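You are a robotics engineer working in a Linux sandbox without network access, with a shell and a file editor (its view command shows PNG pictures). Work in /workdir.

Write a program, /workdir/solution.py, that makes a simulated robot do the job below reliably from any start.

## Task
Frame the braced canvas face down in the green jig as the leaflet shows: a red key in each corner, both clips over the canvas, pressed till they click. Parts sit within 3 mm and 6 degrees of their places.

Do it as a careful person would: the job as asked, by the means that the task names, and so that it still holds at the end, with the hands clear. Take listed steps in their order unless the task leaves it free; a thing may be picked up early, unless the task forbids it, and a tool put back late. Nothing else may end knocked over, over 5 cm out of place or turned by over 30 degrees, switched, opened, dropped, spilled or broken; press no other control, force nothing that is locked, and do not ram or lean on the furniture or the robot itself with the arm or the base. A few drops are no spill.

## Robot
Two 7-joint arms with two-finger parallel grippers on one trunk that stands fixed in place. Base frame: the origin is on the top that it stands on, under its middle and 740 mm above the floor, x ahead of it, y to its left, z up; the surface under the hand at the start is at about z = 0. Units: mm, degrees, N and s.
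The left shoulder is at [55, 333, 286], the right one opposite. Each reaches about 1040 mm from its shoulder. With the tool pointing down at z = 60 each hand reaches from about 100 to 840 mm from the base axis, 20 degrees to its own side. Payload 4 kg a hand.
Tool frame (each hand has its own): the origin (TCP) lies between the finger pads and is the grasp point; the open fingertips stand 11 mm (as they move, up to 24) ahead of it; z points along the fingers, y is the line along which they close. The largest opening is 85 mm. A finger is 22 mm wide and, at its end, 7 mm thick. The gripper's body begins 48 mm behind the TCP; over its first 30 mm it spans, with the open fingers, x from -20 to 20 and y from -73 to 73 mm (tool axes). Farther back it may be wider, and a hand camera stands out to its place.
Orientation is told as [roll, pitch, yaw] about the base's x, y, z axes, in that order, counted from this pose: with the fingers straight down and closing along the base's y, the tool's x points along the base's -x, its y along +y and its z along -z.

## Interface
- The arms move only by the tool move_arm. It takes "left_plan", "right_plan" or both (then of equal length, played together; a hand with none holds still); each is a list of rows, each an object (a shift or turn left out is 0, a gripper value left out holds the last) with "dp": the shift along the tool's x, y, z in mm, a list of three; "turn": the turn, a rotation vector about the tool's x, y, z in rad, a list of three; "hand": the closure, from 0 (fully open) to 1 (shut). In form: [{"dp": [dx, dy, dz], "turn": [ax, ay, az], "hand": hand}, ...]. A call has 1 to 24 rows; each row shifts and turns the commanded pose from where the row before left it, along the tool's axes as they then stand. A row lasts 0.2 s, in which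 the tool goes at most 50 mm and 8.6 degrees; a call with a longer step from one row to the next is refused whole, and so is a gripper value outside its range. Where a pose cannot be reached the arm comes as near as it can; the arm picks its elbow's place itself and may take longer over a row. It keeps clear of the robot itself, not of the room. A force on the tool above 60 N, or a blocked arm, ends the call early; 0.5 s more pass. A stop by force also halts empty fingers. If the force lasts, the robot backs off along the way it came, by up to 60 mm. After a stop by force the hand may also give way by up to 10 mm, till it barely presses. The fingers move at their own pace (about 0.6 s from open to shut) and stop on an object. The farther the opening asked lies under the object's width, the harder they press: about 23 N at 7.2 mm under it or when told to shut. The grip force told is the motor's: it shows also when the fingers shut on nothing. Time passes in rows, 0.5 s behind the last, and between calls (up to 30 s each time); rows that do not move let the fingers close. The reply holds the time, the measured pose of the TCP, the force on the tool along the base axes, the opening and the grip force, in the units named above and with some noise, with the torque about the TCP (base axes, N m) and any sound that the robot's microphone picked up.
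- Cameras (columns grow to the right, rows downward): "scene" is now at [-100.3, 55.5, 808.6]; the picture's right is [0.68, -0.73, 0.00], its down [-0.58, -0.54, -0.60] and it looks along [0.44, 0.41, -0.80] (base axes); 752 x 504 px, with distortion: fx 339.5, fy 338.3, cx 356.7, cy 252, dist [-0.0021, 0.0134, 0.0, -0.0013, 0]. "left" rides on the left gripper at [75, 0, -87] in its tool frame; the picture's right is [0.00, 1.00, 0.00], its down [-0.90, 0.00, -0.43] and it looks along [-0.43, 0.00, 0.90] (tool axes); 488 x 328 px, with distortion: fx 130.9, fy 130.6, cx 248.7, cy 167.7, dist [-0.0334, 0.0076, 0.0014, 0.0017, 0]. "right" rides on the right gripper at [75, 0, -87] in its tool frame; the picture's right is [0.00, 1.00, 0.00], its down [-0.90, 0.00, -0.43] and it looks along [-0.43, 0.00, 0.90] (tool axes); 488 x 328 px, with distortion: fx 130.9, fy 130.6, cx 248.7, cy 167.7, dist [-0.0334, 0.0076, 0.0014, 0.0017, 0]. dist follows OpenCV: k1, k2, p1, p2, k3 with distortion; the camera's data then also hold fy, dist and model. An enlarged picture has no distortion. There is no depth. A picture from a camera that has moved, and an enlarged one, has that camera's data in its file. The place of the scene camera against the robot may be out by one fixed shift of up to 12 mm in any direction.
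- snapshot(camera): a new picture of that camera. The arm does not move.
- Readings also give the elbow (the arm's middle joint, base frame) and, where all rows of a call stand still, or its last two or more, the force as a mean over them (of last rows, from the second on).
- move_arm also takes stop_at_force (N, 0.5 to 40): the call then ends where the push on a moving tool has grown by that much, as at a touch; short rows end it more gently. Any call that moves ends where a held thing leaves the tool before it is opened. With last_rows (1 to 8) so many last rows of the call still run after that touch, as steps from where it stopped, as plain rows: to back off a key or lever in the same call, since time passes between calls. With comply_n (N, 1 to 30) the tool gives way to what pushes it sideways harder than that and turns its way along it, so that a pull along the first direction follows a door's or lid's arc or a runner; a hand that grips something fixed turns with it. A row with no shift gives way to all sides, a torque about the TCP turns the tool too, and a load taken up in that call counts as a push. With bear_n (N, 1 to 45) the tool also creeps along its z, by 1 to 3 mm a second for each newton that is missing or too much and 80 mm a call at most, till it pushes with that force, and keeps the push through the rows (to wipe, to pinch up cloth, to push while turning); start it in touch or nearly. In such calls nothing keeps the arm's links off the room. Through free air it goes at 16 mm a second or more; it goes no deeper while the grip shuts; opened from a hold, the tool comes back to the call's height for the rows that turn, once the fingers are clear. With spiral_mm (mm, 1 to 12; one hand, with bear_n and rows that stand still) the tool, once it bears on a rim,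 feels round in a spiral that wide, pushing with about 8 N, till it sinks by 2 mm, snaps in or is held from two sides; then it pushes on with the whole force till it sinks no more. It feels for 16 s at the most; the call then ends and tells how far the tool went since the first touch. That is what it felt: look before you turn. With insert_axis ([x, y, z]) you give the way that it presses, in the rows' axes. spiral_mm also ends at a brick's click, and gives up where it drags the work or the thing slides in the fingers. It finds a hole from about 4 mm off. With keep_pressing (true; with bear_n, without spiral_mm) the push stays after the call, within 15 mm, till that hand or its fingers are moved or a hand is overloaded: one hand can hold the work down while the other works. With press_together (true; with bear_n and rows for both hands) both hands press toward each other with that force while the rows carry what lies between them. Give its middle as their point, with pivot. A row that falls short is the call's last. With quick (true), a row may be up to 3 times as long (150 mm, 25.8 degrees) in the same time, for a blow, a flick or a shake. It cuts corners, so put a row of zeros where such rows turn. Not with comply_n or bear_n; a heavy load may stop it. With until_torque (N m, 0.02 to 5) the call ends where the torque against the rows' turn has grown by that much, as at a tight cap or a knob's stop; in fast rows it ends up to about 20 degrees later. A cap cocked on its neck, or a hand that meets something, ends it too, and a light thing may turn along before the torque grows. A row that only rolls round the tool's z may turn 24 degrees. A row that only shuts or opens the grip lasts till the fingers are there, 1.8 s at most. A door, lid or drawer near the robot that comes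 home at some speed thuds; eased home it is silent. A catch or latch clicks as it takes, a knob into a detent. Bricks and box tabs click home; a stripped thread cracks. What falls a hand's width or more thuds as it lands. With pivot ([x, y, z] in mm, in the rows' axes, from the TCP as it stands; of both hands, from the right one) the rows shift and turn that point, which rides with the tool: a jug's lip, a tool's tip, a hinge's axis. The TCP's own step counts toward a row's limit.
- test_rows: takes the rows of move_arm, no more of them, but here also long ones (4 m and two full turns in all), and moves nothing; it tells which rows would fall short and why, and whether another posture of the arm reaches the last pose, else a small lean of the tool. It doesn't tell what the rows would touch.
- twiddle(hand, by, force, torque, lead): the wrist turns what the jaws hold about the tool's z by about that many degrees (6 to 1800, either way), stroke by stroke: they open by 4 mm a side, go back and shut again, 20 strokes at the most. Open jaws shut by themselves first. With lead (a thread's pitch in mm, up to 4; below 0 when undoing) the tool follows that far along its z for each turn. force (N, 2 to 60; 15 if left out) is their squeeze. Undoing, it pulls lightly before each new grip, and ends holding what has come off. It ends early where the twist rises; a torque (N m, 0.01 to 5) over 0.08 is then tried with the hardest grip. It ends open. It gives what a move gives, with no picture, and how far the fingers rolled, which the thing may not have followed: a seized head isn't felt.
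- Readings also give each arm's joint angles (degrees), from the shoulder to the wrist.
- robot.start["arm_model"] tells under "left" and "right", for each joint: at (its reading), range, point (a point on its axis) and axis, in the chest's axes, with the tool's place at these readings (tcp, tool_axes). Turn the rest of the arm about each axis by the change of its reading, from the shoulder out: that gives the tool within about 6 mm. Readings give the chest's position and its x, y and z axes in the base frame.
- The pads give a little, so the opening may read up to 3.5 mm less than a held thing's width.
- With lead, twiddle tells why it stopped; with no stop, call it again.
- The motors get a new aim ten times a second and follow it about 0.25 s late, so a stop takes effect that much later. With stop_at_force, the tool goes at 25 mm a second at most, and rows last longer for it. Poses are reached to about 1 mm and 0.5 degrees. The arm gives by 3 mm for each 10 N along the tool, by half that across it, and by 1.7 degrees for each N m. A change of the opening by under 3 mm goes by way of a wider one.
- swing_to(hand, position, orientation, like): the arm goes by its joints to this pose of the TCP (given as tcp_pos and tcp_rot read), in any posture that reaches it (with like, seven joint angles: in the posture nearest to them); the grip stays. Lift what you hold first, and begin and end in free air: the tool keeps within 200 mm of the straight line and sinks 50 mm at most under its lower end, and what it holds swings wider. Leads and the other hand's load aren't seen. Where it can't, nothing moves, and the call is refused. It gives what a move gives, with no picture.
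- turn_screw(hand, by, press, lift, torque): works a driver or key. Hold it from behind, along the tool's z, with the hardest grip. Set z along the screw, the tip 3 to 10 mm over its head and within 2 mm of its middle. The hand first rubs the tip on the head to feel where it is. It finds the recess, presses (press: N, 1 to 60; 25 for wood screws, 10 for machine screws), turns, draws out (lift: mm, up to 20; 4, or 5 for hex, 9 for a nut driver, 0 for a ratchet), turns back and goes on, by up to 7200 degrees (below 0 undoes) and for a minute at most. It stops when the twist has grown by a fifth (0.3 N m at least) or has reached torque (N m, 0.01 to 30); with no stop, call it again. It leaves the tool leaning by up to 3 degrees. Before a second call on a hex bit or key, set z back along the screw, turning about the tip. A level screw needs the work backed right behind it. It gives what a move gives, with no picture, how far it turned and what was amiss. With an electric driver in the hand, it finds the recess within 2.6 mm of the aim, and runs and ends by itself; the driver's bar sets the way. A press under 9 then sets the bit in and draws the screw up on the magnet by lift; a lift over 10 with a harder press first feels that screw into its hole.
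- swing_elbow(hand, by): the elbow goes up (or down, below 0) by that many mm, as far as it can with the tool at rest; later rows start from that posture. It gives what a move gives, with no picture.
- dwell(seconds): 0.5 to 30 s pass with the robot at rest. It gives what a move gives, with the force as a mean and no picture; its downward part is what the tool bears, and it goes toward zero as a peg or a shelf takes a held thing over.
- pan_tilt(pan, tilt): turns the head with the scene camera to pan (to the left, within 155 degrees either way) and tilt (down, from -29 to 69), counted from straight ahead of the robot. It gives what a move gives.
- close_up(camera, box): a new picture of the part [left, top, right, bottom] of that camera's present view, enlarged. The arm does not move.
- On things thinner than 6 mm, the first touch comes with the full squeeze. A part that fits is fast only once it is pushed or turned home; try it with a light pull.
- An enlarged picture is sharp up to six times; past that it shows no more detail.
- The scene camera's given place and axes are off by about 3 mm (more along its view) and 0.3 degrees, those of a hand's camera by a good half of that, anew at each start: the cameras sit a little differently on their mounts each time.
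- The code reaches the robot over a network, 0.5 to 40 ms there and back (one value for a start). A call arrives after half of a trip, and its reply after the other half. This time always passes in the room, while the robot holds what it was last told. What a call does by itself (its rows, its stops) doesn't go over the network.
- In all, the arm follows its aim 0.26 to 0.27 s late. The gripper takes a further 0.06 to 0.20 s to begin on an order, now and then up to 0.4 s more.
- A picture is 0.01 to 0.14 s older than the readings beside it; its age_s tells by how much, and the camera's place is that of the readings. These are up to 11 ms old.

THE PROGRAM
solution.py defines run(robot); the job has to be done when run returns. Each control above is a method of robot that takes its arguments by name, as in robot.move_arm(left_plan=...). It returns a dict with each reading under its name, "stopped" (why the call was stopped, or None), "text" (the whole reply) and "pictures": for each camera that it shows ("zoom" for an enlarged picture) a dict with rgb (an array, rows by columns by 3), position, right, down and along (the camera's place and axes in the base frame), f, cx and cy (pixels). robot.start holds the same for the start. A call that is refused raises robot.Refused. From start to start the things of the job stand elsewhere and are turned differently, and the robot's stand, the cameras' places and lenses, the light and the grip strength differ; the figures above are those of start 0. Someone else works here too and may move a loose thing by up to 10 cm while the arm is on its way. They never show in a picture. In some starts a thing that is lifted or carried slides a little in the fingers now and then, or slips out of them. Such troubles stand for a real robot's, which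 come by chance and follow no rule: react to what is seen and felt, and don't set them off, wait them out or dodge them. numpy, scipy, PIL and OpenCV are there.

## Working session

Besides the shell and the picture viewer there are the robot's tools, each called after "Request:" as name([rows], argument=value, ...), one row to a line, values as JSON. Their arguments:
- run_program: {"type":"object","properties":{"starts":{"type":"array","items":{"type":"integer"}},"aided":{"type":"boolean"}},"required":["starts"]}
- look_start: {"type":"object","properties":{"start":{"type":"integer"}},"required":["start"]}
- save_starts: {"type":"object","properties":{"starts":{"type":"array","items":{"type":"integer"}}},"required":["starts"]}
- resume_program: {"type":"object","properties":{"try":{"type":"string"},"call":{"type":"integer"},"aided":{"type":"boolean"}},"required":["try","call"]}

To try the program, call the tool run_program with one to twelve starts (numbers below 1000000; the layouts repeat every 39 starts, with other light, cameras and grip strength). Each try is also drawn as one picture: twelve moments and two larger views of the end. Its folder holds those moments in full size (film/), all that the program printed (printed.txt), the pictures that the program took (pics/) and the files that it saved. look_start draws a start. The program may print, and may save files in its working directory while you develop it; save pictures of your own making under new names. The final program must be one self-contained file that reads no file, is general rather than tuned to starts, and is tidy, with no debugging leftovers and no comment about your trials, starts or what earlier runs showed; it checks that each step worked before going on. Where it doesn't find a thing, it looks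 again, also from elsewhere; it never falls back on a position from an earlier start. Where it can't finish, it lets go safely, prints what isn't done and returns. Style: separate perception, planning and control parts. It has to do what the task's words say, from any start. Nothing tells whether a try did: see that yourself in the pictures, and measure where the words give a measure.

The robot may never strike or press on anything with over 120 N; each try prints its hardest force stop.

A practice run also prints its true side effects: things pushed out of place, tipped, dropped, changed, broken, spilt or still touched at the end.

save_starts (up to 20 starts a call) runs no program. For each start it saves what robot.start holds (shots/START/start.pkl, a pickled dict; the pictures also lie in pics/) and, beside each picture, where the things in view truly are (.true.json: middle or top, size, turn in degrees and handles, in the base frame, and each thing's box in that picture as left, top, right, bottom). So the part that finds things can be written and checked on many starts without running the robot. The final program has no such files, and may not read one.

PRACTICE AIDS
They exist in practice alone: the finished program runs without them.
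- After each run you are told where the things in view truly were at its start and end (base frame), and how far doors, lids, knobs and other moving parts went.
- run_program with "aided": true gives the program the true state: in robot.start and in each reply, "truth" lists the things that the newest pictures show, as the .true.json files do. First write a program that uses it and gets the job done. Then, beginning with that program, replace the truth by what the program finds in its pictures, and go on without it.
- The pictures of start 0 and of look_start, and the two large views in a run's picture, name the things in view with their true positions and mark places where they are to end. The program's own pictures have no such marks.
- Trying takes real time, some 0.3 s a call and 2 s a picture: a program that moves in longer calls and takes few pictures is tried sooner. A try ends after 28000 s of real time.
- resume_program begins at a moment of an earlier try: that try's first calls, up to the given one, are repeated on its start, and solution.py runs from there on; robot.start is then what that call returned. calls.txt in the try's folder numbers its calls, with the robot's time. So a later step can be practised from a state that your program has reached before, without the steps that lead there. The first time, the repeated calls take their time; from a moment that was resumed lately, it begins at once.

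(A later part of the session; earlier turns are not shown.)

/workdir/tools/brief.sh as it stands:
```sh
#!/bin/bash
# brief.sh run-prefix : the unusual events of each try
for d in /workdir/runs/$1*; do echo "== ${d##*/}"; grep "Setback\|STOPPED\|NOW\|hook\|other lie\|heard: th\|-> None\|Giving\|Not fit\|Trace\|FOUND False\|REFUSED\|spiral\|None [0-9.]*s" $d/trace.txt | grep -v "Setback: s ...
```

View /workdir/view/a.png

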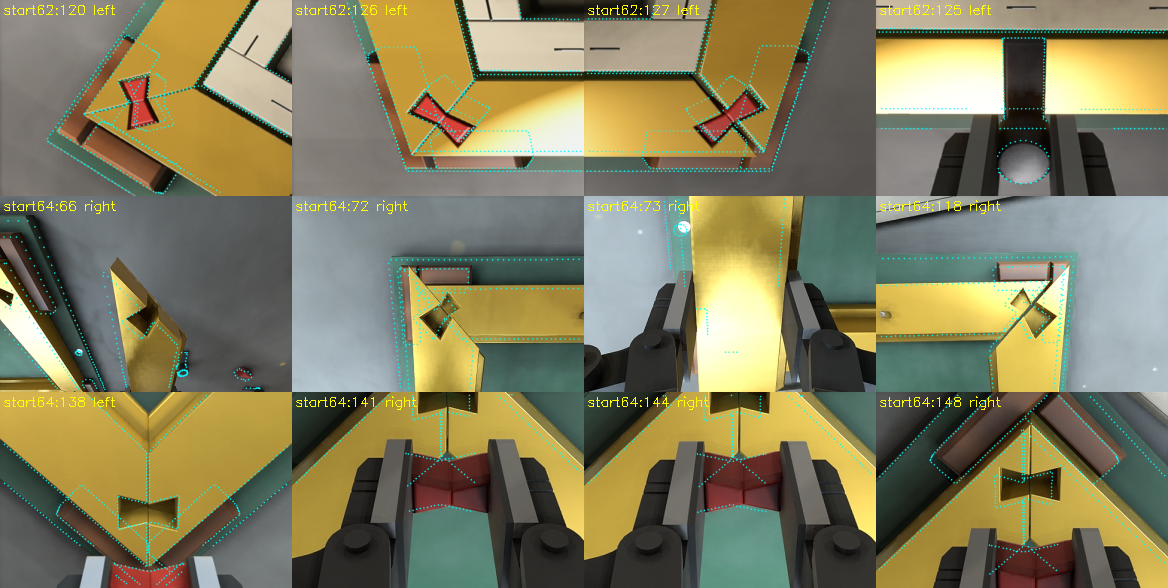

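```bash
cd /workdir; wc -l src/*.py; grep -n mount runs/037_start64/trace.txt | head; grep -n mount runs/037_start62/trace.txt | head; tools/brief.sh 037 | cut -c1-200 | head -120
```

```text
   294 src/00_head.py
   223 src/10_models.py
   317 src/20_fit.py
    89 src/30_search.py
   171 src/35_world.py
   240 src/40_recognition.py
   142 src/50_kinematics.py
   555 src/60_planning.py
   155 src/70_control.py
   119 src/75_eyes.py
   347 src/77_mover.py
   356 src/80_job.py
  3008 total
15:[  32| 31] mount (-0.9 1.5 -1.6|-0.0 -0.2 -0.0) score 0.90 jig (294.7 -100.0 0.0|-90.1) 16..25
24:[  82| 64] mount (-0.1 -0.9 -0.8|-0.1 0.0 0.0) score 0.64 jig (297.4 -102.7 0.0|-90.1) 34..41
15:[  47| 36] mount (1.2 -2.0 0.6|-0.1 -0.0 -0.0) score 0.87 jig (294.6 0.2 0.0|-89.7) 19..28
86:[ 311|218] mount (-0.9 0.5 -0.4|0.2 0.0 0.0) score 0.85 jig (294.7 -0.1 0.0|-90.1) 85..91
== 037_start106
[ 133| 92] Setback: the fingers came down on something at a short m
[ 136| 97] Setback: a short m is not where it was seen
[ 328|222] PLAN key right (93 251 0|-59.3) -> None (343 180 0|-90.2) lean -24 gc 4.5
[ 479|311] STOPPED swing_to stopped (left hand): the held thing left the tool [array([356.2, 339.3, 110.4])]
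[ 520|343] PLAN clip2 left (233 453 0|20.6) -> None (263 181 21|-135 t72) lean -12 gc 1.7
== 037_start59
[  99| 81] Setback: the fingers came down on something at a long m
[ 138|111] Setback: a long m is not where it was seen
[ 330|244] PLAN key left (188 662 0|64.0) -> None (283 719 0|45.0) lean -12 gc 7.7
[ 336|247] PLAN key left (189 662 0|63.1) -> None (283 719 0|45.0) lean -24 gc 8.5
[ 420|303] STOPPED move_arm stopped in row 1 (left hand): it sank and bears again, or is held from two sides[array([295.3, 499.5,  46.6])]
[ 420|303]   spiral time: 420 | left_tcp_pos: [295.3, 499.5, 46.6] | left_tcp_rot: [0.8, 3.3, -179.7] | left_contact_force: [-0.2, -1.1, 0.5] | left_m
== 037_start60
[ 407|286] PLAN clip left (716 104 0|91.9) -> None (397 19 0|89.9) lean -24 gc 6.0
[ 416|290] Setback: a clip is not where it was seen
[ 458|305] FOUND False 10 cpu 4
== 037_start61
[  79| 61] PLAN long m left (232 526 0|13.0) -> None (264 494 0|13.0) lean -12 gc 1.0
[ 147|102] STOPPED move_arm stopped in row 7 (left hand): the held thing left the tool [array([ 245.7, -195.3,  107.4])]
== 037_start62
[ 118| 89] Setback: the fingers closed to 0 mm at a short m
[ 121| 94] Setback: a short m is not where it was seen
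[ 450|306] Setback: a clip did not go into its place
[ 457|313] Setback: a clip did not go into its place
[ 491|335] Setback: a clip did not go into its place
[ 498|343] Setback: a clip did not go into its place
[ 530|364] Setback: a clip did not go into its place
[ 538|372] Setback: a clip did not go into its place
[ 569|393] Setback: a clip did not go into its place
[ 578|402] Setback: a clip did not go into its place
[ 610|424] Setback: a clip did not go into its place
[ 618|432] Setback: a clip did not go into its place
[ 650|453] Setback: a clip did not go into its place
[ 658|461] Setback: a clip did not go into its place
[ 690|483] Setback: a clip did not go into its place
[ 698|491] Setback: a clip did not go into its place
[ 729|512] Giving up: a clip did not go into its place
[ 748|520] Not fitted: 1 x clip
== 037_start63
[ 100| 80] PLAN long m left (207 497 0|-169.5) -> None (398 39 0|-180.0) lean -12 gc 0.7
[ 229|165] Setback: the fingers closed to 0 mm at a short m
[ 232|170] Setback: a short m is not where it was seen
== 037_start64
[ 110| 80] Setback: a long m did not go into its place
[ 156|116] PLAN short m right (218 -383 0|-174.9) -> None (283 136 0|-0.1) lean -24 gc 2.0
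[ 167|122] Setback: a short m is not where it was seen
[ 167|124] PLAN short m right (222 -386 0|-174.9) -> None (283 136 0|-0.1) lean -24 gc 2.0
[ 248|176] Setback: a short m is not in its place
[ 278|195] Setback: a short m is not where it was seen
[ 306|213] Setback: the short m does not sit in the fingers as it should
[ 354|250] Setback: a short m sits too far off its place
[ 369|257] Setback: a short m is not where it was seen
[ 435|294] Setback: the key does not sit in the fingers as it should
[ 457|309] Setback: the key does not sit in the fingers as it should
[ 512|345] Setback: the key does not sit in the fingers as it should
[ 543|365] Setback: a key did not go into its place
[ 550|372] Setback: a key did not go into its place
[ 575|387] Setback: the key does not sit in the fingers as it should
[ 607|408] Setback: a key did not go into its place
[ 615|416] Setback: a key did not go into its place
[ 647|437] Setback: a key did not go into its place
[ 655|445] Setback: a key did not go into its place
[ 686|465] Setback: a key did not go into its place
[ 693|472] Setback: a key did not go into its place
[ 725|493] Setback: a key did not go into its place
[ 732|500] Setback: a key did not go into its place
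[ 763|520] Setback: a key did not go into its place
[ 771|528] Setback: a key did not go into its place
[ 802|548] Giving up: a key did not go into its place
[ 819|555] Not fitted: 2 x key, 1 x canvas, 2 x clip
== 037_start65
[  94| 71] PLAN long m left (206 571 0|-2.2) -> None (399 95 0|-180.0) lean 12 gc 3.0
[ 267|178] Setback: the fingers closed to 0 mm at a key
[ 299|202] Setback: a key is not where it was seen
== 037_start66
[ 216|164] Setback: a key did not go into its place
[ 278|208] STOPPED swing_to stopped (left hand): the held thing left the tool [array([377.1, 750.6, 109.3])]
== 037_start67
[ 250|169] Setback: the fingers closed to 0 mm at a key
[ 254|172] Setback: a key is not where it was seen
[ 310|215] PLAN key right (92 249 0|-58.8) -> None (343 165 0|44.9) lean -24 gc 4.5
== 037_start68
[ 168|124] Setback: the fingers came down on something at a short m
[ 170|129] Setback: a short m is not where it was seen
[ 311|220] PLAN key left (114 282 0|-7.4) -> None (159 282 0|-7.4) lean 60 gc 5.0
[ 335|226] PLAN key left (113 282 0|-5.8) -> None (158 282 0|-5.8) lean 60 gc 5.0
== 037_start98
[ 152|117] STOPPED swing_to stopped (left hand): the held thing left the tool [array([444.2, 212.8, 107.3])]
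[ 304|224] PLAN key left (188 662 0|63.5) -> None (283 716 0|44.9) lean 36 gc 10.2
[ 349|245] STOPPED swing_to stopped (left hand): the held thing left the tool [array([256.1, 441.2, 106.8])]
[ 376|267] PLAN key1 left (315 716 0|-19.2) -> None (243 836 20|0 t72) lean -12 gc 0.7
[ 432|296] STOPPED swing_to stopped (left hand): the held thing left the tool [array([295.4, 515.4, 100. ])]
[ 459|316] PLAN key1 left (305 686 0|-15.8) -> None (243 836 20|-45 t72) lean -12 gc 0.7
[ 518|348] STOPPED swing_to stopped (left hand): the held thing left the tool [array([245.6, 833.1, 106.1])]
[ 577|400] Setback: a clip is not where it was seen
[ 631|429] STOPPED swing_to stopped (left hand): the held thing left the tool [array([224.1, 554.8, 110.5])]
```

```bash
cd /workdir; cat src/20_fit.py
```

```text
# ======================================================================================
# Perception, part 1: pictures, and fitting a thing's edges to them
# ======================================================================================

ALL_MOVES = np.eye(6)                   # twists: shifts along and turns about x, y, z
LEVEL_MOVES = ALL_MOVES[[0, 1, 5]]      # those of a thing that lies on a surface
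NO_EVIDENCE = 0.3                       # what an edge that is hidden counts for, against 1 for one that is plain


def camera_pose(picture):
    """The pose whose columns are the picture's right, down and along."""
    axes = np.column_stack([picture["right"], picture["down"], picture["along"]])
    return rigid(picture["position"], Rotation.from_matrix(axes).as_rotvec())


class View:
    """A picture, the pose it was taken from, and the bodies that stood in the way."""

    def __init__(self, picture, pose, occluders=()):
        self.rgb = np.asarray(picture["rgb"])
        self.size = np.array(self.rgb.shape[1::-1])
        self.focal = np.array([picture["f"], picture.get("fy", picture["f"])])
        self.centre = np.array([picture["cx"], picture["cy"]]) - 0.5
        self.pose = pose
        self.occluders = list(occluders)
        self._images = {}

    @property
    def eye(self):
        return place_of(self.pose)

    @cached_property
    def white(self):
        """The brightest colour in the picture."""
        return np.percentile(self.rgb[::2, ::2], 99.7, axis=(0, 1))

    def project(self, points):
        """Pixels of the points; far outside the picture for those behind the camera."""
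        local = (np.asarray(points, float) - self.eye) @ self.pose[:3, :3]
        depth = local[..., 2:]
        return np.where(depth > 5, local[..., :2] / np.maximum(depth, 5), 9.0).clip(-9, 9) * self.focal + self.centre

    def contains(self, pixels, border=0):
        return np.all((pixels >= border) & (pixels <= self.size - 1 - border), -1)

    def sees(self, points, border=0, others=()):
        seen = self.contains(self.project(points), border)
        for body in itertools.chain(self.occluders, others):
            if not seen.any():
                break
            seen[seen] = ~body.hides(points[seen], self.eye)
        return seen

    def pixels_per_mm(self, points):
        return self.focal[0] / np.maximum((points - self.eye) @ self.pose[:3, 2], 20)

    def colours(self, points):
        return sample(self.rgb, self.project(points)).astype(float)

    def cue(self, name):
        if name not in self._images:
            self._images[name] = colour_cue(self.rgb, name)
        return self._images[name]

    def edge_field(self, name, blur):
        key = name, round(blur, 1)
        if key not in self._images:
            self._images[key] = edge_field(self.cue(name), key[1])
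        return self._images[key]


def sample(image, pixels):
    """Bilinear values of an image at an array of (column, row)."""
    grid = np.asarray(pixels, np.float32).reshape(len(pixels), -1, 2)
    values = cv2.remap(image, grid[..., 0], grid[..., 1], cv2.INTER_LINEAR, borderMode=cv2.BORDER_REPLICATE)
    return values.reshape(pixels.shape[:-1] + (-1,))


def colour_cue(rgb, name):
    """Channels, free of the overall brightness, in which a kind of edge stands out."""
    image = cv2.GaussianBlur(rgb.astype(np.float32), (0, 0), 0.6)
    r, g, b = np.moveaxis(image, -1, 0)
    grey = (r + g + b) / 3
    level = cv2.GaussianBlur(grey, (0, 0), 6) + 12
    if name == "red":
        pink = np.maximum(r - g - np.maximum(0.06 * r, 2 * (g - b)) - 3, 0)
        channels = [np.maximum(r - 1.25 * g - 4, 0) / level, 0.25 * np.tanh(5 * pink / level)]
    elif name == "green":
        channels = [2.5 * (g - r) / level]
    elif name == "dark":
        channels = [np.log(grey + 8), 3 * cv2.GaussianBlur(np.log((b + 8) / (r + 8)), (0, 0), 1)]
    else:
        channels = [grey / level, 0.7 * (r - b) / level]
    return np.stack(channels, -1)


def edge_field(cue, blur, valid=np.s_[:]):
    """At each pixel, the direction across an edge (doubled angle) times its strength from 0 to 1."""
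    gx, gy = (cv2.Sobel(cue, cv2.CV_32F, *order, scale=1 / 8).reshape(cue.shape) for order in ((1, 0), (0, 1)))
    tensor = np.stack([(gx * gx - gy * gy).sum(-1), 2 * (gx * gy).sum(-1), (gx * gx + gy * gy).sum(-1)], -1)
    tensor = cv2.GaussianBlur(tensor, (0, 0), 0.8)
    energy = tensor[..., 2]
    grain = max(6 * float(np.median(energy[valid].ravel()[::7])), 0.012 ** 2)
    scale = energy + grain + 0.5 * cv2.GaussianBlur(energy, (0, 0), 4)
    return cv2.GaussianBlur(tensor[..., :2] / scale[..., None], (0, 0), blur) * float(np.sqrt(1 + blur * blur / 2))


class EdgePoints:
    """Points along those edges of a shape that one view shows."""

    def __init__(self, shape, pose, view, others=(), spacing=6.0):
        a, b, normal_a, normal_b = np.moveaxis(shape.edges, 1, 0)
        to_eye = apply(inverse(pose), view.eye) - (a + b) / 2
        front_a, front_b = (normal_a * to_eye).sum(1) > 0, (normal_b * to_eye).sum(1) > 0
        shown = (front_a != front_b) | (shape.sharp & front_a & front_b)
        a, b = a[shown], b[shown]
        pixels = norm(b - a) * view.focal[0] / norm(to_eye[shown])
        counts = np.clip(np.round(pixels / spacing), 1, 150).astype(int)
        edge = np.repeat(np.arange(len(a)), counts)
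        share = (np.arange(len(edge)) - (np.cumsum(counts) - counts)[edge] + 0.5) / counts[edge]
        points = apply(pose, a[edge] + share[:, None] * (b - a)[edge])
        along = view.project(points + 0.1 * unit(b - a)[edge] @ pose[:3, :3].T) - view.project(points)
        keep = norm(along) > 0.03 * view.pixels_per_mm(points)
        keep &= shape.small or view.contains(view.project(points), 4)
        for solid in shape.solids_at(pose):
            keep[keep] = ~solid.grown(-0.15).hides(points[keep], view.eye)
        exposed = keep.sum()
        keep[keep] = view.sees(points[keep], 4, others)
        self.view, self.points = view, points[keep]
        self.hidden = exposed - keep.sum()      # how many more there are behind other things or cut off
        self.pixels = view.project(self.points)
        self.along = unit(along[keep])
        self.across = self.along[:, ::-1] * [-1, 1]

    def __len__(self):
        return len(self.points)

    def flow(self, twists, pivot):
        """Pixel motion (point, twist, 2) for each unit twist about the pivot."""
        step = 1e-3 * (twists[:, :3] + np.cross(twists[:, 3:], self.points[:, None] - pivot))
        return (self.view.project(self.points[:, None] + step) - self.pixels[:, None]) * 1e3

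    def rates(self, twists, pivot):
        """The part of that motion which goes across the edges."""
        return np.einsum("ntk,nk->nt", self.flow(twists, pivot), self.across)

    def match(self, cue, reach):
        """Offset across each edge, in pixels, to the best step near it, and how clear that is."""
        offsets = np.arange(-reach - 2, reach + 2.01, 0.5)
        lines = self.pixels[:, None] + offsets[:, None] * self.across[:, None]
        profile = sum(sample(self.view.cue(cue), lines + t * self.along[:, None]) for t in range(-2, 3)) / 5
        energy = (np.gradient(profile, 0.5, axis=1) ** 2).sum(-1)
        strength = np.sqrt(ndimage.gaussian_filter1d(energy, 2.0 if cue == "dark" else 1.0, axis=1))
        is_peak = strength >= ndimage.maximum_filter1d(strength, 3, axis=1)
        is_peak[:, :2] = is_peak[:, -2:] = False
        best = np.argmax(strength * is_peak * np.exp(-0.5 * (offsets / reach) ** 2), 1).clip(1, len(offsets) - 2)
        rows = np.arange(len(best))
        before, peak, after = (strength[rows, best + i] for i in (-1, 0, 1))
        offset = offsets[best] + 0.25 * (before - after) / np.minimum(before - 2 * peak + after, -1e-9)
        clarity = is_peak[rows, best] * peak ** 2 / (peak ** 2 + 0.015 ** 2)
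        return np.where(clarity > 0, offset, 0), clarity

    def doubled_angle(self):
        nx, ny = self.across.T
        return np.c_[nx * nx - ny * ny, 2 * nx * ny]

    def agreement(self, cue):
        """For each point: near 1 if the picture has an edge that runs the same way there, about 0 if not."""
        return (sample(self.view.edge_field(cue, 1.0), self.pixels[:, None])[:, 0] * self.doubled_angle()).sum(1)


def edges_in(views, shape, pose, others=()):
    return [sight for sight in (EdgePoints(shape, pose, view, others) for view in views) if len(sight)]


@dataclass
class Fit:
    """A thing's pose, its edge points that were in sight (in its own frame), and how well the pictures show each."""
    shape: Shape
    pose: np.ndarray
    points: np.ndarray
    found: np.ndarray
    across: np.ndarray      # each point's direction across its edge in the picture
    hidden: int

    @classmethod
    def judged(cls, shape, pose, views, others=()):
        sights = edges_in(views, shape, pose, others)
        points = np.vstack([np.zeros((0, 3))] + [sight.points for sight in sights])
        found = np.hstack([[]] + [sight.agreement(shape.cue) for sight in sights])
        across = np.vstack([np.zeros((0, 2))] + [sight.across for sight in sights])
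        return cls(shape, pose, apply(inverse(pose), points), found, across, sum(sight.hidden for sight in sights))

    @property
    def score(self):
        return self.found.sum() / (len(self.found) + 3)

    @property
    def whole_score(self):
        """A score that gains nothing from hiding a part of the shape behind other things."""
        return (self.found.sum() + NO_EVIDENCE * self.hidden) / (len(self.found) + self.hidden + 3)

    @property
    def crosswise_score(self):
        """The score of the edges that run in the worst direction: low if the fit only clings to a straight line."""
        weights = (self.across @ circle(1, corners=24)[:12].T) ** 4
        return (self.found @ weights / (weights.sum(0) + 2)).min()

    @property
    def detail_scores(self):
        """The scores of those of the shape's details that were in sight."""
        near = [norm(self.points - point) < self.shape.telling * radius for point, radius in self.shape.details]
        return [self.found[chosen].sum() / (chosen.sum() + 3) for chosen in near if chosen.sum() > 12]


def twisted(pose, twist, pivot):
    return rigid(pivot + twist[:3], twist[3:]) @ shifted(pose, -pivot)


def in_axes(frame, twists):
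    """Twists given in the axes of a frame, in base axes."""
    return (twists.reshape(-1, 3) @ frame[:3, :3].T).reshape(-1, 6)


def vote(shape, pose, views, reach, turns, others=(), steps=8, twists=LEVEL_MOVES):
    """The pose whose edges the views bear out best, over a grid of two shifts and the turns."""
    step = reach / steps
    axis = np.arange(-steps, steps + 1) * step
    shifts = np.stack(np.meshgrid(axis, axis), -1).reshape(-1, 2).astype(np.float32)
    best = (-np.inf, pose)
    for turn in turns:
        turned = twisted(pose, turn * twists[2], place_of(pose))
        total, count = np.zeros(len(shifts)), 8
        for view in views:
            blur = float(np.clip(0.5 * step * view.pixels_per_mm(place_of(pose)), 1, 12))
            found = EdgePoints(shape, turned, view, others, spacing=max(5, 2 * blur))
            if len(found):
                moved = found.pixels[:, None] + shifts @ found.flow(twists[:2], place_of(pose))
                values = sample(view.edge_field(shape.cue, blur), moved) * view.contains(moved)[..., None]
                total += np.einsum("nsk,nk->s", values, found.doubled_angle()) + NO_EVIDENCE * found.hidden
                count += len(found) + found.hidden
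        i = np.argmax(total - 1e-6 * norm(shifts))
        if total[i] / count - 1e-6 * abs(turn) > best[0]:
            best = (total[i] / count - 1e-6 * abs(turn), shifted(turned, shifts[i] @ twists[:2, :3]))
    return best[1]


def robust_step(rates, offset, clarity, width, slack, moved):
    """The step that best explains the edges' offsets; `slack` is how far each unknown may be out."""
    step = np.zeros(len(slack))
    for _ in range(5):
        weight = clarity / (1 + ((offset - rates @ step) / (0.4 * width)) ** 2) ** 2 / 4
        normal = rates.T @ (weight[:, None] * rates) + np.diag(1 / slack ** 2)
        step = np.linalg.solve(normal, rates.T @ (weight * offset) - moved / slack ** 2)
    return step


def refine(shape, pose, views, others=(), twists=LEVEL_MOVES, slack=(5.0, 5.0, 0.1), reach=6.0):
    """Moves the pose by the twists till its edges lie on those in the views."""
    pivot, moved = place_of(pose), np.zeros(len(twists))
    for width in (reach, 0.6 * reach, max(0.35 * reach, 2.0), 2.0, 2.0):
        sights = edges_in(views, shape, pose, others)
        if not sights:
            break
        offset, clarity = np.hstack([sight.match(shape.cue, width) for sight in sights])
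        rates = np.vstack([sight.rates(twists, pivot) for sight in sights])
        step = robust_step(rates, offset, clarity, width, np.array(slack), moved)
        moved += step
        pose = twisted(pose, step @ twists, pivot)
    return Fit.judged(shape, pose, views, others)


def align(shape, pose, views, reach, turn, others=(), twists=LEVEL_MOVES):
    """Votes from coarse to fine within `reach` and `turn` of the pose."""
    scale = max(view.pixels_per_mm(place_of(pose)) for view in views)
    while True:
        step = max(reach / 8, 1.5 / scale)
        count = int(np.ceil(turn * shape.radius / (2 * step)))
        pose = vote(shape, pose, views, reach, np.linspace(-turn, turn, 2 * count + 1), others,
                    max(1, round(reach / step)), twists)
        if step * scale < 3.5:
            return pose
        reach, turn = 2.5 * step, min(turn, 4 * step / shape.radius)


def locate(shape, pose, views, reach, turn, others=(), height=0.0, tilt=0.0):
    """Where a thing is that is within `reach` and `turn` about z of the pose; it may be out in height and tilt too."""
    slack = np.array([5.0, 5.0, height, tilt, tilt, 0.1])
    pose = align(shape, pose, views, reach, turn, others)
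    return refine(shape, pose, views, others, ALL_MOVES[slack > 0], slack[slack > 0])


def fit_mount(shape, pose, views, others=()):
    """How a hand camera sits on its mount, from its views of a level thing at several turns of the hand.

    Gives the correction of the camera's pose, which the views have then taken on, and the thing's fit.
    """
    slack = np.r_[8, 8, 0.1, np.full(3, 2.0), np.full(3, 0.4 * DEG)]
    correction, moved = np.eye(4), np.zeros(9)
    for width in (14, 10, 7, 5, 3, 2, 2, 2):
        sights = edges_in(views, shape, pose, others)
        if not sights:
            break
        offset, clarity = np.hstack([sight.match(shape.cue, width) for sight in sights])
        rates = np.vstack([np.c_[sight.rates(LEVEL_MOVES, place_of(pose)),
                                 -sight.rates(in_axes(sight.view.pose, ALL_MOVES), sight.view.eye)]
                           for sight in sights])
        step = robust_step(rates, offset, clarity, width, slack, moved)
        moved += step
        pose = twisted(pose, step[:3] @ LEVEL_MOVES, place_of(pose))
        change = rigid(step[3:6], step[6:])
        correction = correction @ change
        for view in views:
            view.pose = view.pose @ change
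    return correction, Fit.judged(shape, pose, views, others)
```

```bash
cd /workdir; cat src/77_mover.py
```

```text
# ======================================================================================
# Control, part 3: getting about, and keeping track of the table
# ======================================================================================

class Mover:
    """Takes one arm at a time where it is wanted, with the other one out of the way."""

    def __init__(self, rig, world):
        self.rig, self.world = rig, world
        self.planner = Planner(world, {arm.side: arm.chain for arm in rig.arms})
        self.resting = set()
        self.trails = {arm: [] for arm in rig.arms}     # the postures that each arm came through, the latest first

    def starts(self):
        return {arm.side: (arm.posture, 1.0 if arm in self.resting else 0.0) for arm in self.rig.arms}

    def travel(self, arm, posture):
        self.resting.discard(arm)
        for tries_left in (2, 1, 0):
            space = Space(self.world, arm.chain, self.rig.other(arm).body(), arm.opening, arm.load)
            route = space.route(arm.posture, posture, self.trails[arm], self.planner.random, detour=tries_left < 2)
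            if route is None:
                raise NoWay(f"the {arm.side} arm finds no free way")
            try:
                for waypoint in route:
                    self.trails[arm].insert(0, arm.posture)
                    arm.swing(waypoint)
                return
            except NoWay:
                if not tries_left:
                    arm.chain.refused.append(arm.chain.tools(posture)[0])
                    raise

    def rest(self, arm):
        if arm not in self.resting:
            self.travel(arm, self.planner.rest(arm.side))
            self.resting.add(arm)

    def go(self, arm, posture):
        self.rest(self.rig.other(arm))
        self.travel(arm, posture)

    def go_to_see(self, points, distance, afresh=False):
        """Brings the handier arm's camera before some points, afresh from another side; gives that arm, if any."""
        def is_new(side, posture):
            arm = self.rig.arm(side)
            return gap_between(arm.pose, arm.chain.tools(posture)[0])[1] > 50 * DEG

        options = []
        for side, (posture, first_cost) in self.starts().items():
            options += [(first_cost + cost, side, lookout)
                        for cost, lookout, _ in self.planner.lookouts(side, points, distance, posture)
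                        if not afresh or is_new(side, lookout)][:2]
        for _, side, posture in sorted(options, key=lambda option: option[0]):
            try:
                self.go(self.rig.arm(side), posture)
                return self.rig.arm(side)
            except NoWay:
                continue
        return None


class Search:
    """One search of the table, till no part of some kinds is missing."""

    def __init__(self, world, kinds, points, fallen):
        self.world, self.kinds, self.points, self.fallen = world, set(kinds), points, fallen
        self.unseen = points
        self.views = {}         # of each camera; those of two cameras do not agree well enough to be used together
        self.doubts = []        # (kind, fit) that a look from elsewhere has to settle
        self.settled = []

    def sweep(self, camera, detail=1.0):
        """Looks at what the camera can see of the rest; tells whether the search is over."""
        world = self.world
        fresh, seen = camera.scan(self.unseen, detail)
        points, self.unseen = self.unseen[seen], self.unseen[~seen]
        views = self.views[camera] = self.views.get(camera, []) + fresh
        for kind in filter(world.missing, SHAPES if fresh else ()):
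            tried, looks = [], 0
            for shape, pose in candidates(world, kind, views, points, self.fallen and kind in self.kinds):
                if not world.missing(kind) or looks == 6:
                    break
                if world.has_room(shape, pose) and not is_among(kind, pose, self.settled):
                    fit = suggested(shape, pose, views, world.things(near=place_of(pose), within=shape.radius + 40))
                    if fit and not is_among(shape, fit.pose, tried):
                        tried.append((shape, fit))
                        looks += self.identify(camera, kind, fit)
        return not any(map(world.missing, self.kinds))

    def identify(self, camera, kind, first):
        """Adds a candidate to the world if a closer look bears it out; tells whether that look was in vain."""
        world, shape, close = self.world, first.shape, []
        others = world.things(near=place_of(first.pose), within=shape.radius + 40)
        pose = settled(shape, first.pose, others) if first.pose[2, 3] else first.pose
        shapes = sorted(LIES[kind], key=lambda other: other is not shape) if self.fallen else [shape]
        doubted = is_among(kind, pose, self.doubts)

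        def new_part(views):
            fit = recognise(shapes, pose, views, others, 0.7 * shape.radius if shape.small and self.fallen else 8)
            real = (fit and is_telling(world, fit) and not is_mirage(world, fit, views)
                    and world.has_room(fit.shape, fit.pose) and not world.has_twin(kind, fit.pose))
            return Part(kind, fit.shape, fit.pose) if real else None

        part = None if shape.small else new_part(self.views[camera])
        if part is None and not (camera.name == "scene" and doubted):
            close = camera.look_at(shape, pose, 10)
            part = new_part(close)
        if part:
            pushed = world.crowded_out(part.shape, part.pose)
            world.parts = [other for other in world.parts if other not in pushed] + [part]
            self.kinds.update(other.kind for other in pushed)
            return False
        if close and shape.small and (camera.name != "scene" or not suggested(shape, pose, close, others)):
            self.settled.append((kind, first))
        elif not doubted and (close or not shape.small):
            self.doubts.append((kind, first))
        return bool(close)

    def spots(self):
        """Crowds of points for a hand's camera to look at: likely finds, then doubts and what is unseen in turn."""
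        visited = []
        for turn in itertools.count():
            doubts = [(kind, fit) for kind, fit in self.doubts if self.world.missing(kind)
                      and self.world.has_room(fit.shape, fit.pose) and not is_among(kind, fit.pose, visited)]
            kind, fit = max(doubts, key=lambda doubt: doubt[1].score, default=(None, None))
            if fit and (fit.score > LIKELY_FIT or turn % 2 or not len(self.unseen)):
                visited.append((kind, fit))
                details = apply(fit.pose, [point for point, _ in fit.shape.details])
                self.unseen = np.vstack([self.unseen, self.points[cdist(self.points, details).min(1) < 60]])
                yield details
            elif not len(self.unseen):
                return
            else:
                crowd = self.unseen[self.world.thickest(self.unseen, 130)]
                yield crowd
                left = cdist(self.unseen, crowd).min(1) == 0
                if left.sum() > 0.8 * len(crowd):
                    self.unseen = self.unseen[~left]


def is_among(name, pose, known):
    """Whether one of the known (name, fit) lies at about this pose."""
    def is_like(fit):
        offset = place_of(pose) - place_of(fit.pose)
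        return (norm(offset[:2]) < 12 and abs(offset[2]) < 4
                and (fit.shape.small or fit.shape.gap_between(pose, fit.pose)[1] < 15 * DEG))
    return any(is_like(fit) for other, fit in known if other == name)


class Watcher:
    """Finds and measures things, and keeps the world up to date."""

    def __init__(self, rig, world, mover):
        self.rig, self.world, self.mover = rig, world, mover
        self.head = HeadCamera(rig, world)
        self.cameras = {arm: HandCamera(rig, world, arm) for arm in rig.arms}
        self.once_lost = set()      # the kinds of which a part may lie anyhow

    def wide_views(self):
        """Whole views of the head camera: as it stands, then with the elbows out of the way and from side to side."""
        yield self.head.zoom()
        for arm in self.rig.arms:
            arm.raise_elbow()
        yield self.head.zoom() if self.world.jig is None else self.head.face(apply(self.world.jig, (0, 200, 0)))
        for pan in (0, 35, -35):
            yield self.head.turn(pan, 55)

    def survey_room(self):
        """Finds the jig, the leaflet and the borders of the table before any hand moves."""
        world = self.world
        for view in self.wide_views():
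            guess = guess_jig(view)
            jig = find_jig(guess, self.head.look([(place_of(guess), JIG.radius)]))
            if jig is not None:
                self.head.correction = shifted(self.head.correction, -jig[2, 3] * UP)
                world.jig, view.pose = levelled(jig, 0), self.head.pose()
                world.leaflet = find_leaflet(world.jig, view)
            if world.leaflet is not None:
                break
        else:
            raise Trouble(f"the {'jig' if world.jig is None else 'leaflet'} is not in sight")
        view.occluders += world.leaflet_solids()
        for name, heading, nearest, farthest, along in BORDERS:
            distance = find_border(world.jig, [view], heading, nearest, farthest, along)
            if distance is None:
                other = self.head.face(apply(world.jig @ flat(0, 0, 0, heading), (nearest, 0, 0)))
                distance = find_border(world.jig, [view, other], heading, nearest, farthest, along) or nearest
            setattr(world, name, distance if name == "back" else -distance)

    def calibrate(self, arm):
        """Finds how a hand's camera sits on its mount by looking at the jig from three sides."""
        world, camera = self.world, self.cameras[arm]
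        points = [apply(world.jig, np.multiply(point, (0.6, 0.6, 1))) for point, _ in JIG.details]
        point = min(points, key=lambda point: abs(norm(point[:2] - arm.chain.shoulder[:2]) - 470))
        others = [solid for part in world.parts for solid in part.solids()]
        views, yaws, pose = [], [], world.jig
        for _ in range(3):
            lookouts = self.mover.planner.lookouts(arm.side, point, 205, arm.posture)
            fresh = [(posture, yaw) for _, posture, yaw in lookouts
                     if all(abs(wrap(yaw - used)) > 80 * DEG for used in yaws)]
            if not fresh:
                break
            posture, yaw = fresh[0]
            self.mover.go(arm, posture)
            yaws.append(yaw)
            if not views:
                pose = locate(JIG, pose, [camera.zoom(camera.size / 2, 1.6)], 28, 3 * DEG, others).pose
            views += camera.look_at(JIG, pose)
        correction, fit = fit_mount(JIG, pose, views, others)
        if len(yaws) < 2 or fit.score < GOOD_FIT:
            raise Trouble(f"the {arm.side} hand's camera does not make out the jig")
        camera.correction = camera.correction @ correction
        if not any(camera.calibrated for camera in self.cameras.values()):
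            change = fit.pose @ inverse(world.jig)
            world.move_all(change)
            self.head.correction = change @ self.head.correction
        camera.calibrated = True

    def search(self, kinds, points, fallen=True, by_head=True):
        """Looks over these points of the table, from the head and then from the hands; tells whether that did."""
        world = self.world
        bare = np.all([body.distance(points + 5 * UP) > 5 for body in world.fixtures()], 0)
        search = Search(world, kinds, points[bare], fallen)
        if any(map(search.sweep, self.cameras_at_hand())):
            return True
        if by_head and len(search.unseen):
            self.head.face(search.unseen[world.thickest(search.unseen, 500)].mean(0))
            if search.sweep(self.head):
                return True
            for arm in self.rig.arms:
                self.mover.rest(arm)
            outside = search.unseen
            for _ in range(3):
                if search.sweep(self.head):
                    return True
                outlook = self.head.outlook()
                outside = outside[~outlook.contains(outlook.project(outside), 4)]
                if len(outside) < 6:
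                    break
                self.head.face(outside[world.thickest(outside, 500)].mean(0))
        self.calibrate_one()
        for spot in itertools.islice(search.spots(), 8 if by_head else 20):
            arm = self.mover.go_to_see(spot, 320)
            if arm and search.sweep(self.cameras[arm]):
                return True
        return False

    def search_closely(self, kind, points):
        """Looks over the same points from one place after another; tells whether that did."""
        return len(points) and any(Search(self.world, [kind], points, True).sweep(camera, 1.8)
                                   for camera in self.cameras_on(points))

    def calibrate_one(self):
        """The first hand's camera to be calibrated also tells where the jig is exactly."""
        def awkwardness(arm):
            return abs(norm(self.world.jig[:2, 3] - arm.chain.shoulder[:2]) - 430)
        if not any(camera.calibrated for camera in self.cameras.values()):
            self.calibrate(min(self.rig.arms, key=awkwardness))

    def cameras_at_hand(self):
        return [camera for arm, camera in self.cameras.items() if camera.calibrated and arm.pose[2, 3] < 300]

    def cameras_on(self, points):
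        """Cameras that look at some points from one place after another."""
        yield from self.cameras_at_hand()
        for distance in (190, 260):
            arm = self.mover.go_to_see(points, distance, afresh=True)
            yield from [self.cameras[arm]] if arm else []
        for arm in self.rig.arms:
            self.mover.rest(arm)
        self.head.face(points.mean(0))
        yield self.head

    def find(self, kind, near=None):
        """Searches about the spot where a part was lost, then the whole table, its places, and all from near by."""
        points = self.world.table_points()
        if near is not None:
            self.once_lost.add(kind)
            away = norm(points[:, :2] - near[:2])
            found = (SHAPES[kind].small and self.search_closely(kind, points[away < 110])
                     or self.search([kind], points[away < 260]))
        else:
            found = kind not in self.once_lost and self.search([kind], points, fallen=False)
        found = (found or self.search([kind], points) or self.find_in_place(kind)
                 or self.search([kind], points, by_head=False))
        for part, place in itertools.product(self.world.loose(kind), self.world.open_places(kind)):
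            if self.world.in_place(part, place):
                part.place = place
        return found

    def find_in_place(self, kind):
        """Looks whether missing parts have fallen right into their places."""
        for place in self.world.open_places(kind):
            part = Part(kind, SHAPES[kind], self.world.seat(kind, place), place)
            if self.world.missing(kind) and self.inspect(part):
                self.world.parts.append(replace(part, place=None))
        return not self.world.missing(kind)

    def measure(self, camera, part):
        """Measures a part from where a camera is; tells whether it shows the part."""
        reach = 16.0 if part.rough else 6.0
        others = self.world.things(part, place_of(part.pose), part.shape.radius + 40)
        shapes = sorted(LIES[part.kind], key=lambda shape: shape is not part.shape)
        views = camera.look_at(part.shape, part.pose, reach - 6, middle=True)
        fit = recognise(shapes if part.place is None else shapes[:1], part.pose, views, others, reach)
        if fit is None or part.place is None and is_mirage(self.world, fit, views, part):
            return False
        part.shape, part.pose, part.rough = fit.shape, fit.pose, False
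        return True

    def shows(self, camera, part):
        """Whether a camera shows a part where it should be."""
        if part.kind == "key" and part.place is not None:
            return shows_key(part.pose, camera.look_at(part.shape, part.pose))
        return self.measure(camera, part)

    def inspect(self, part):
        """Whether a part is to be seen where it should be, if need be from elsewhere."""
        details = apply(part.pose, [point for point, _ in part.shape.details])
        return any(self.shows(camera, part) for camera in self.cameras_on(details))

    def measure_load(self, arm):
        """Measures the part in the fingers, if it is in sight; tells whether nothing speaks against its pose."""
        load, shape = arm.load, arm.load.part.shape
        views = self.cameras[arm].look_at(shape, arm.pose @ load.in_tool, middle=True)
        if not Fit.judged(shape, arm.pose @ load.in_tool, views).detail_scores:
            return True
        fit = fit_in_hand(load, arm.pose, views)
        plain = min([fit.score] + fit.detail_scores) > FAIR_FIT
        if plain:
            load.in_tool = inverse(arm.pose) @ fit.pose
        return plain

    def measure_frame(self, arm, corners=QUADRANTS):
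        """Measures the mouldings in the jig at some corners; gives the pictures."""
        world, camera = self.world, self.cameras[arm]
        mitres = apply(world.jig, at_height(np.multiply(corners, np.subtract(FRAME_HALF, 20)), FRAME_TOP))
        views = camera.look([(mitre, 40) for mitre in mitres])
        held = arm.load.part.shape.solids_at(arm.pose @ arm.load.in_tool) if arm.load else []
        for part in world.fitted(*MOULDINGS):
            fit = refine(part.shape, part.pose, views, world.things(part) + held, slack=(1.0, 1.0, 0.002))
            if fit.score > GOOD_FIT and fit.detail_scores:
                part.pose = fit.pose
        return views
```

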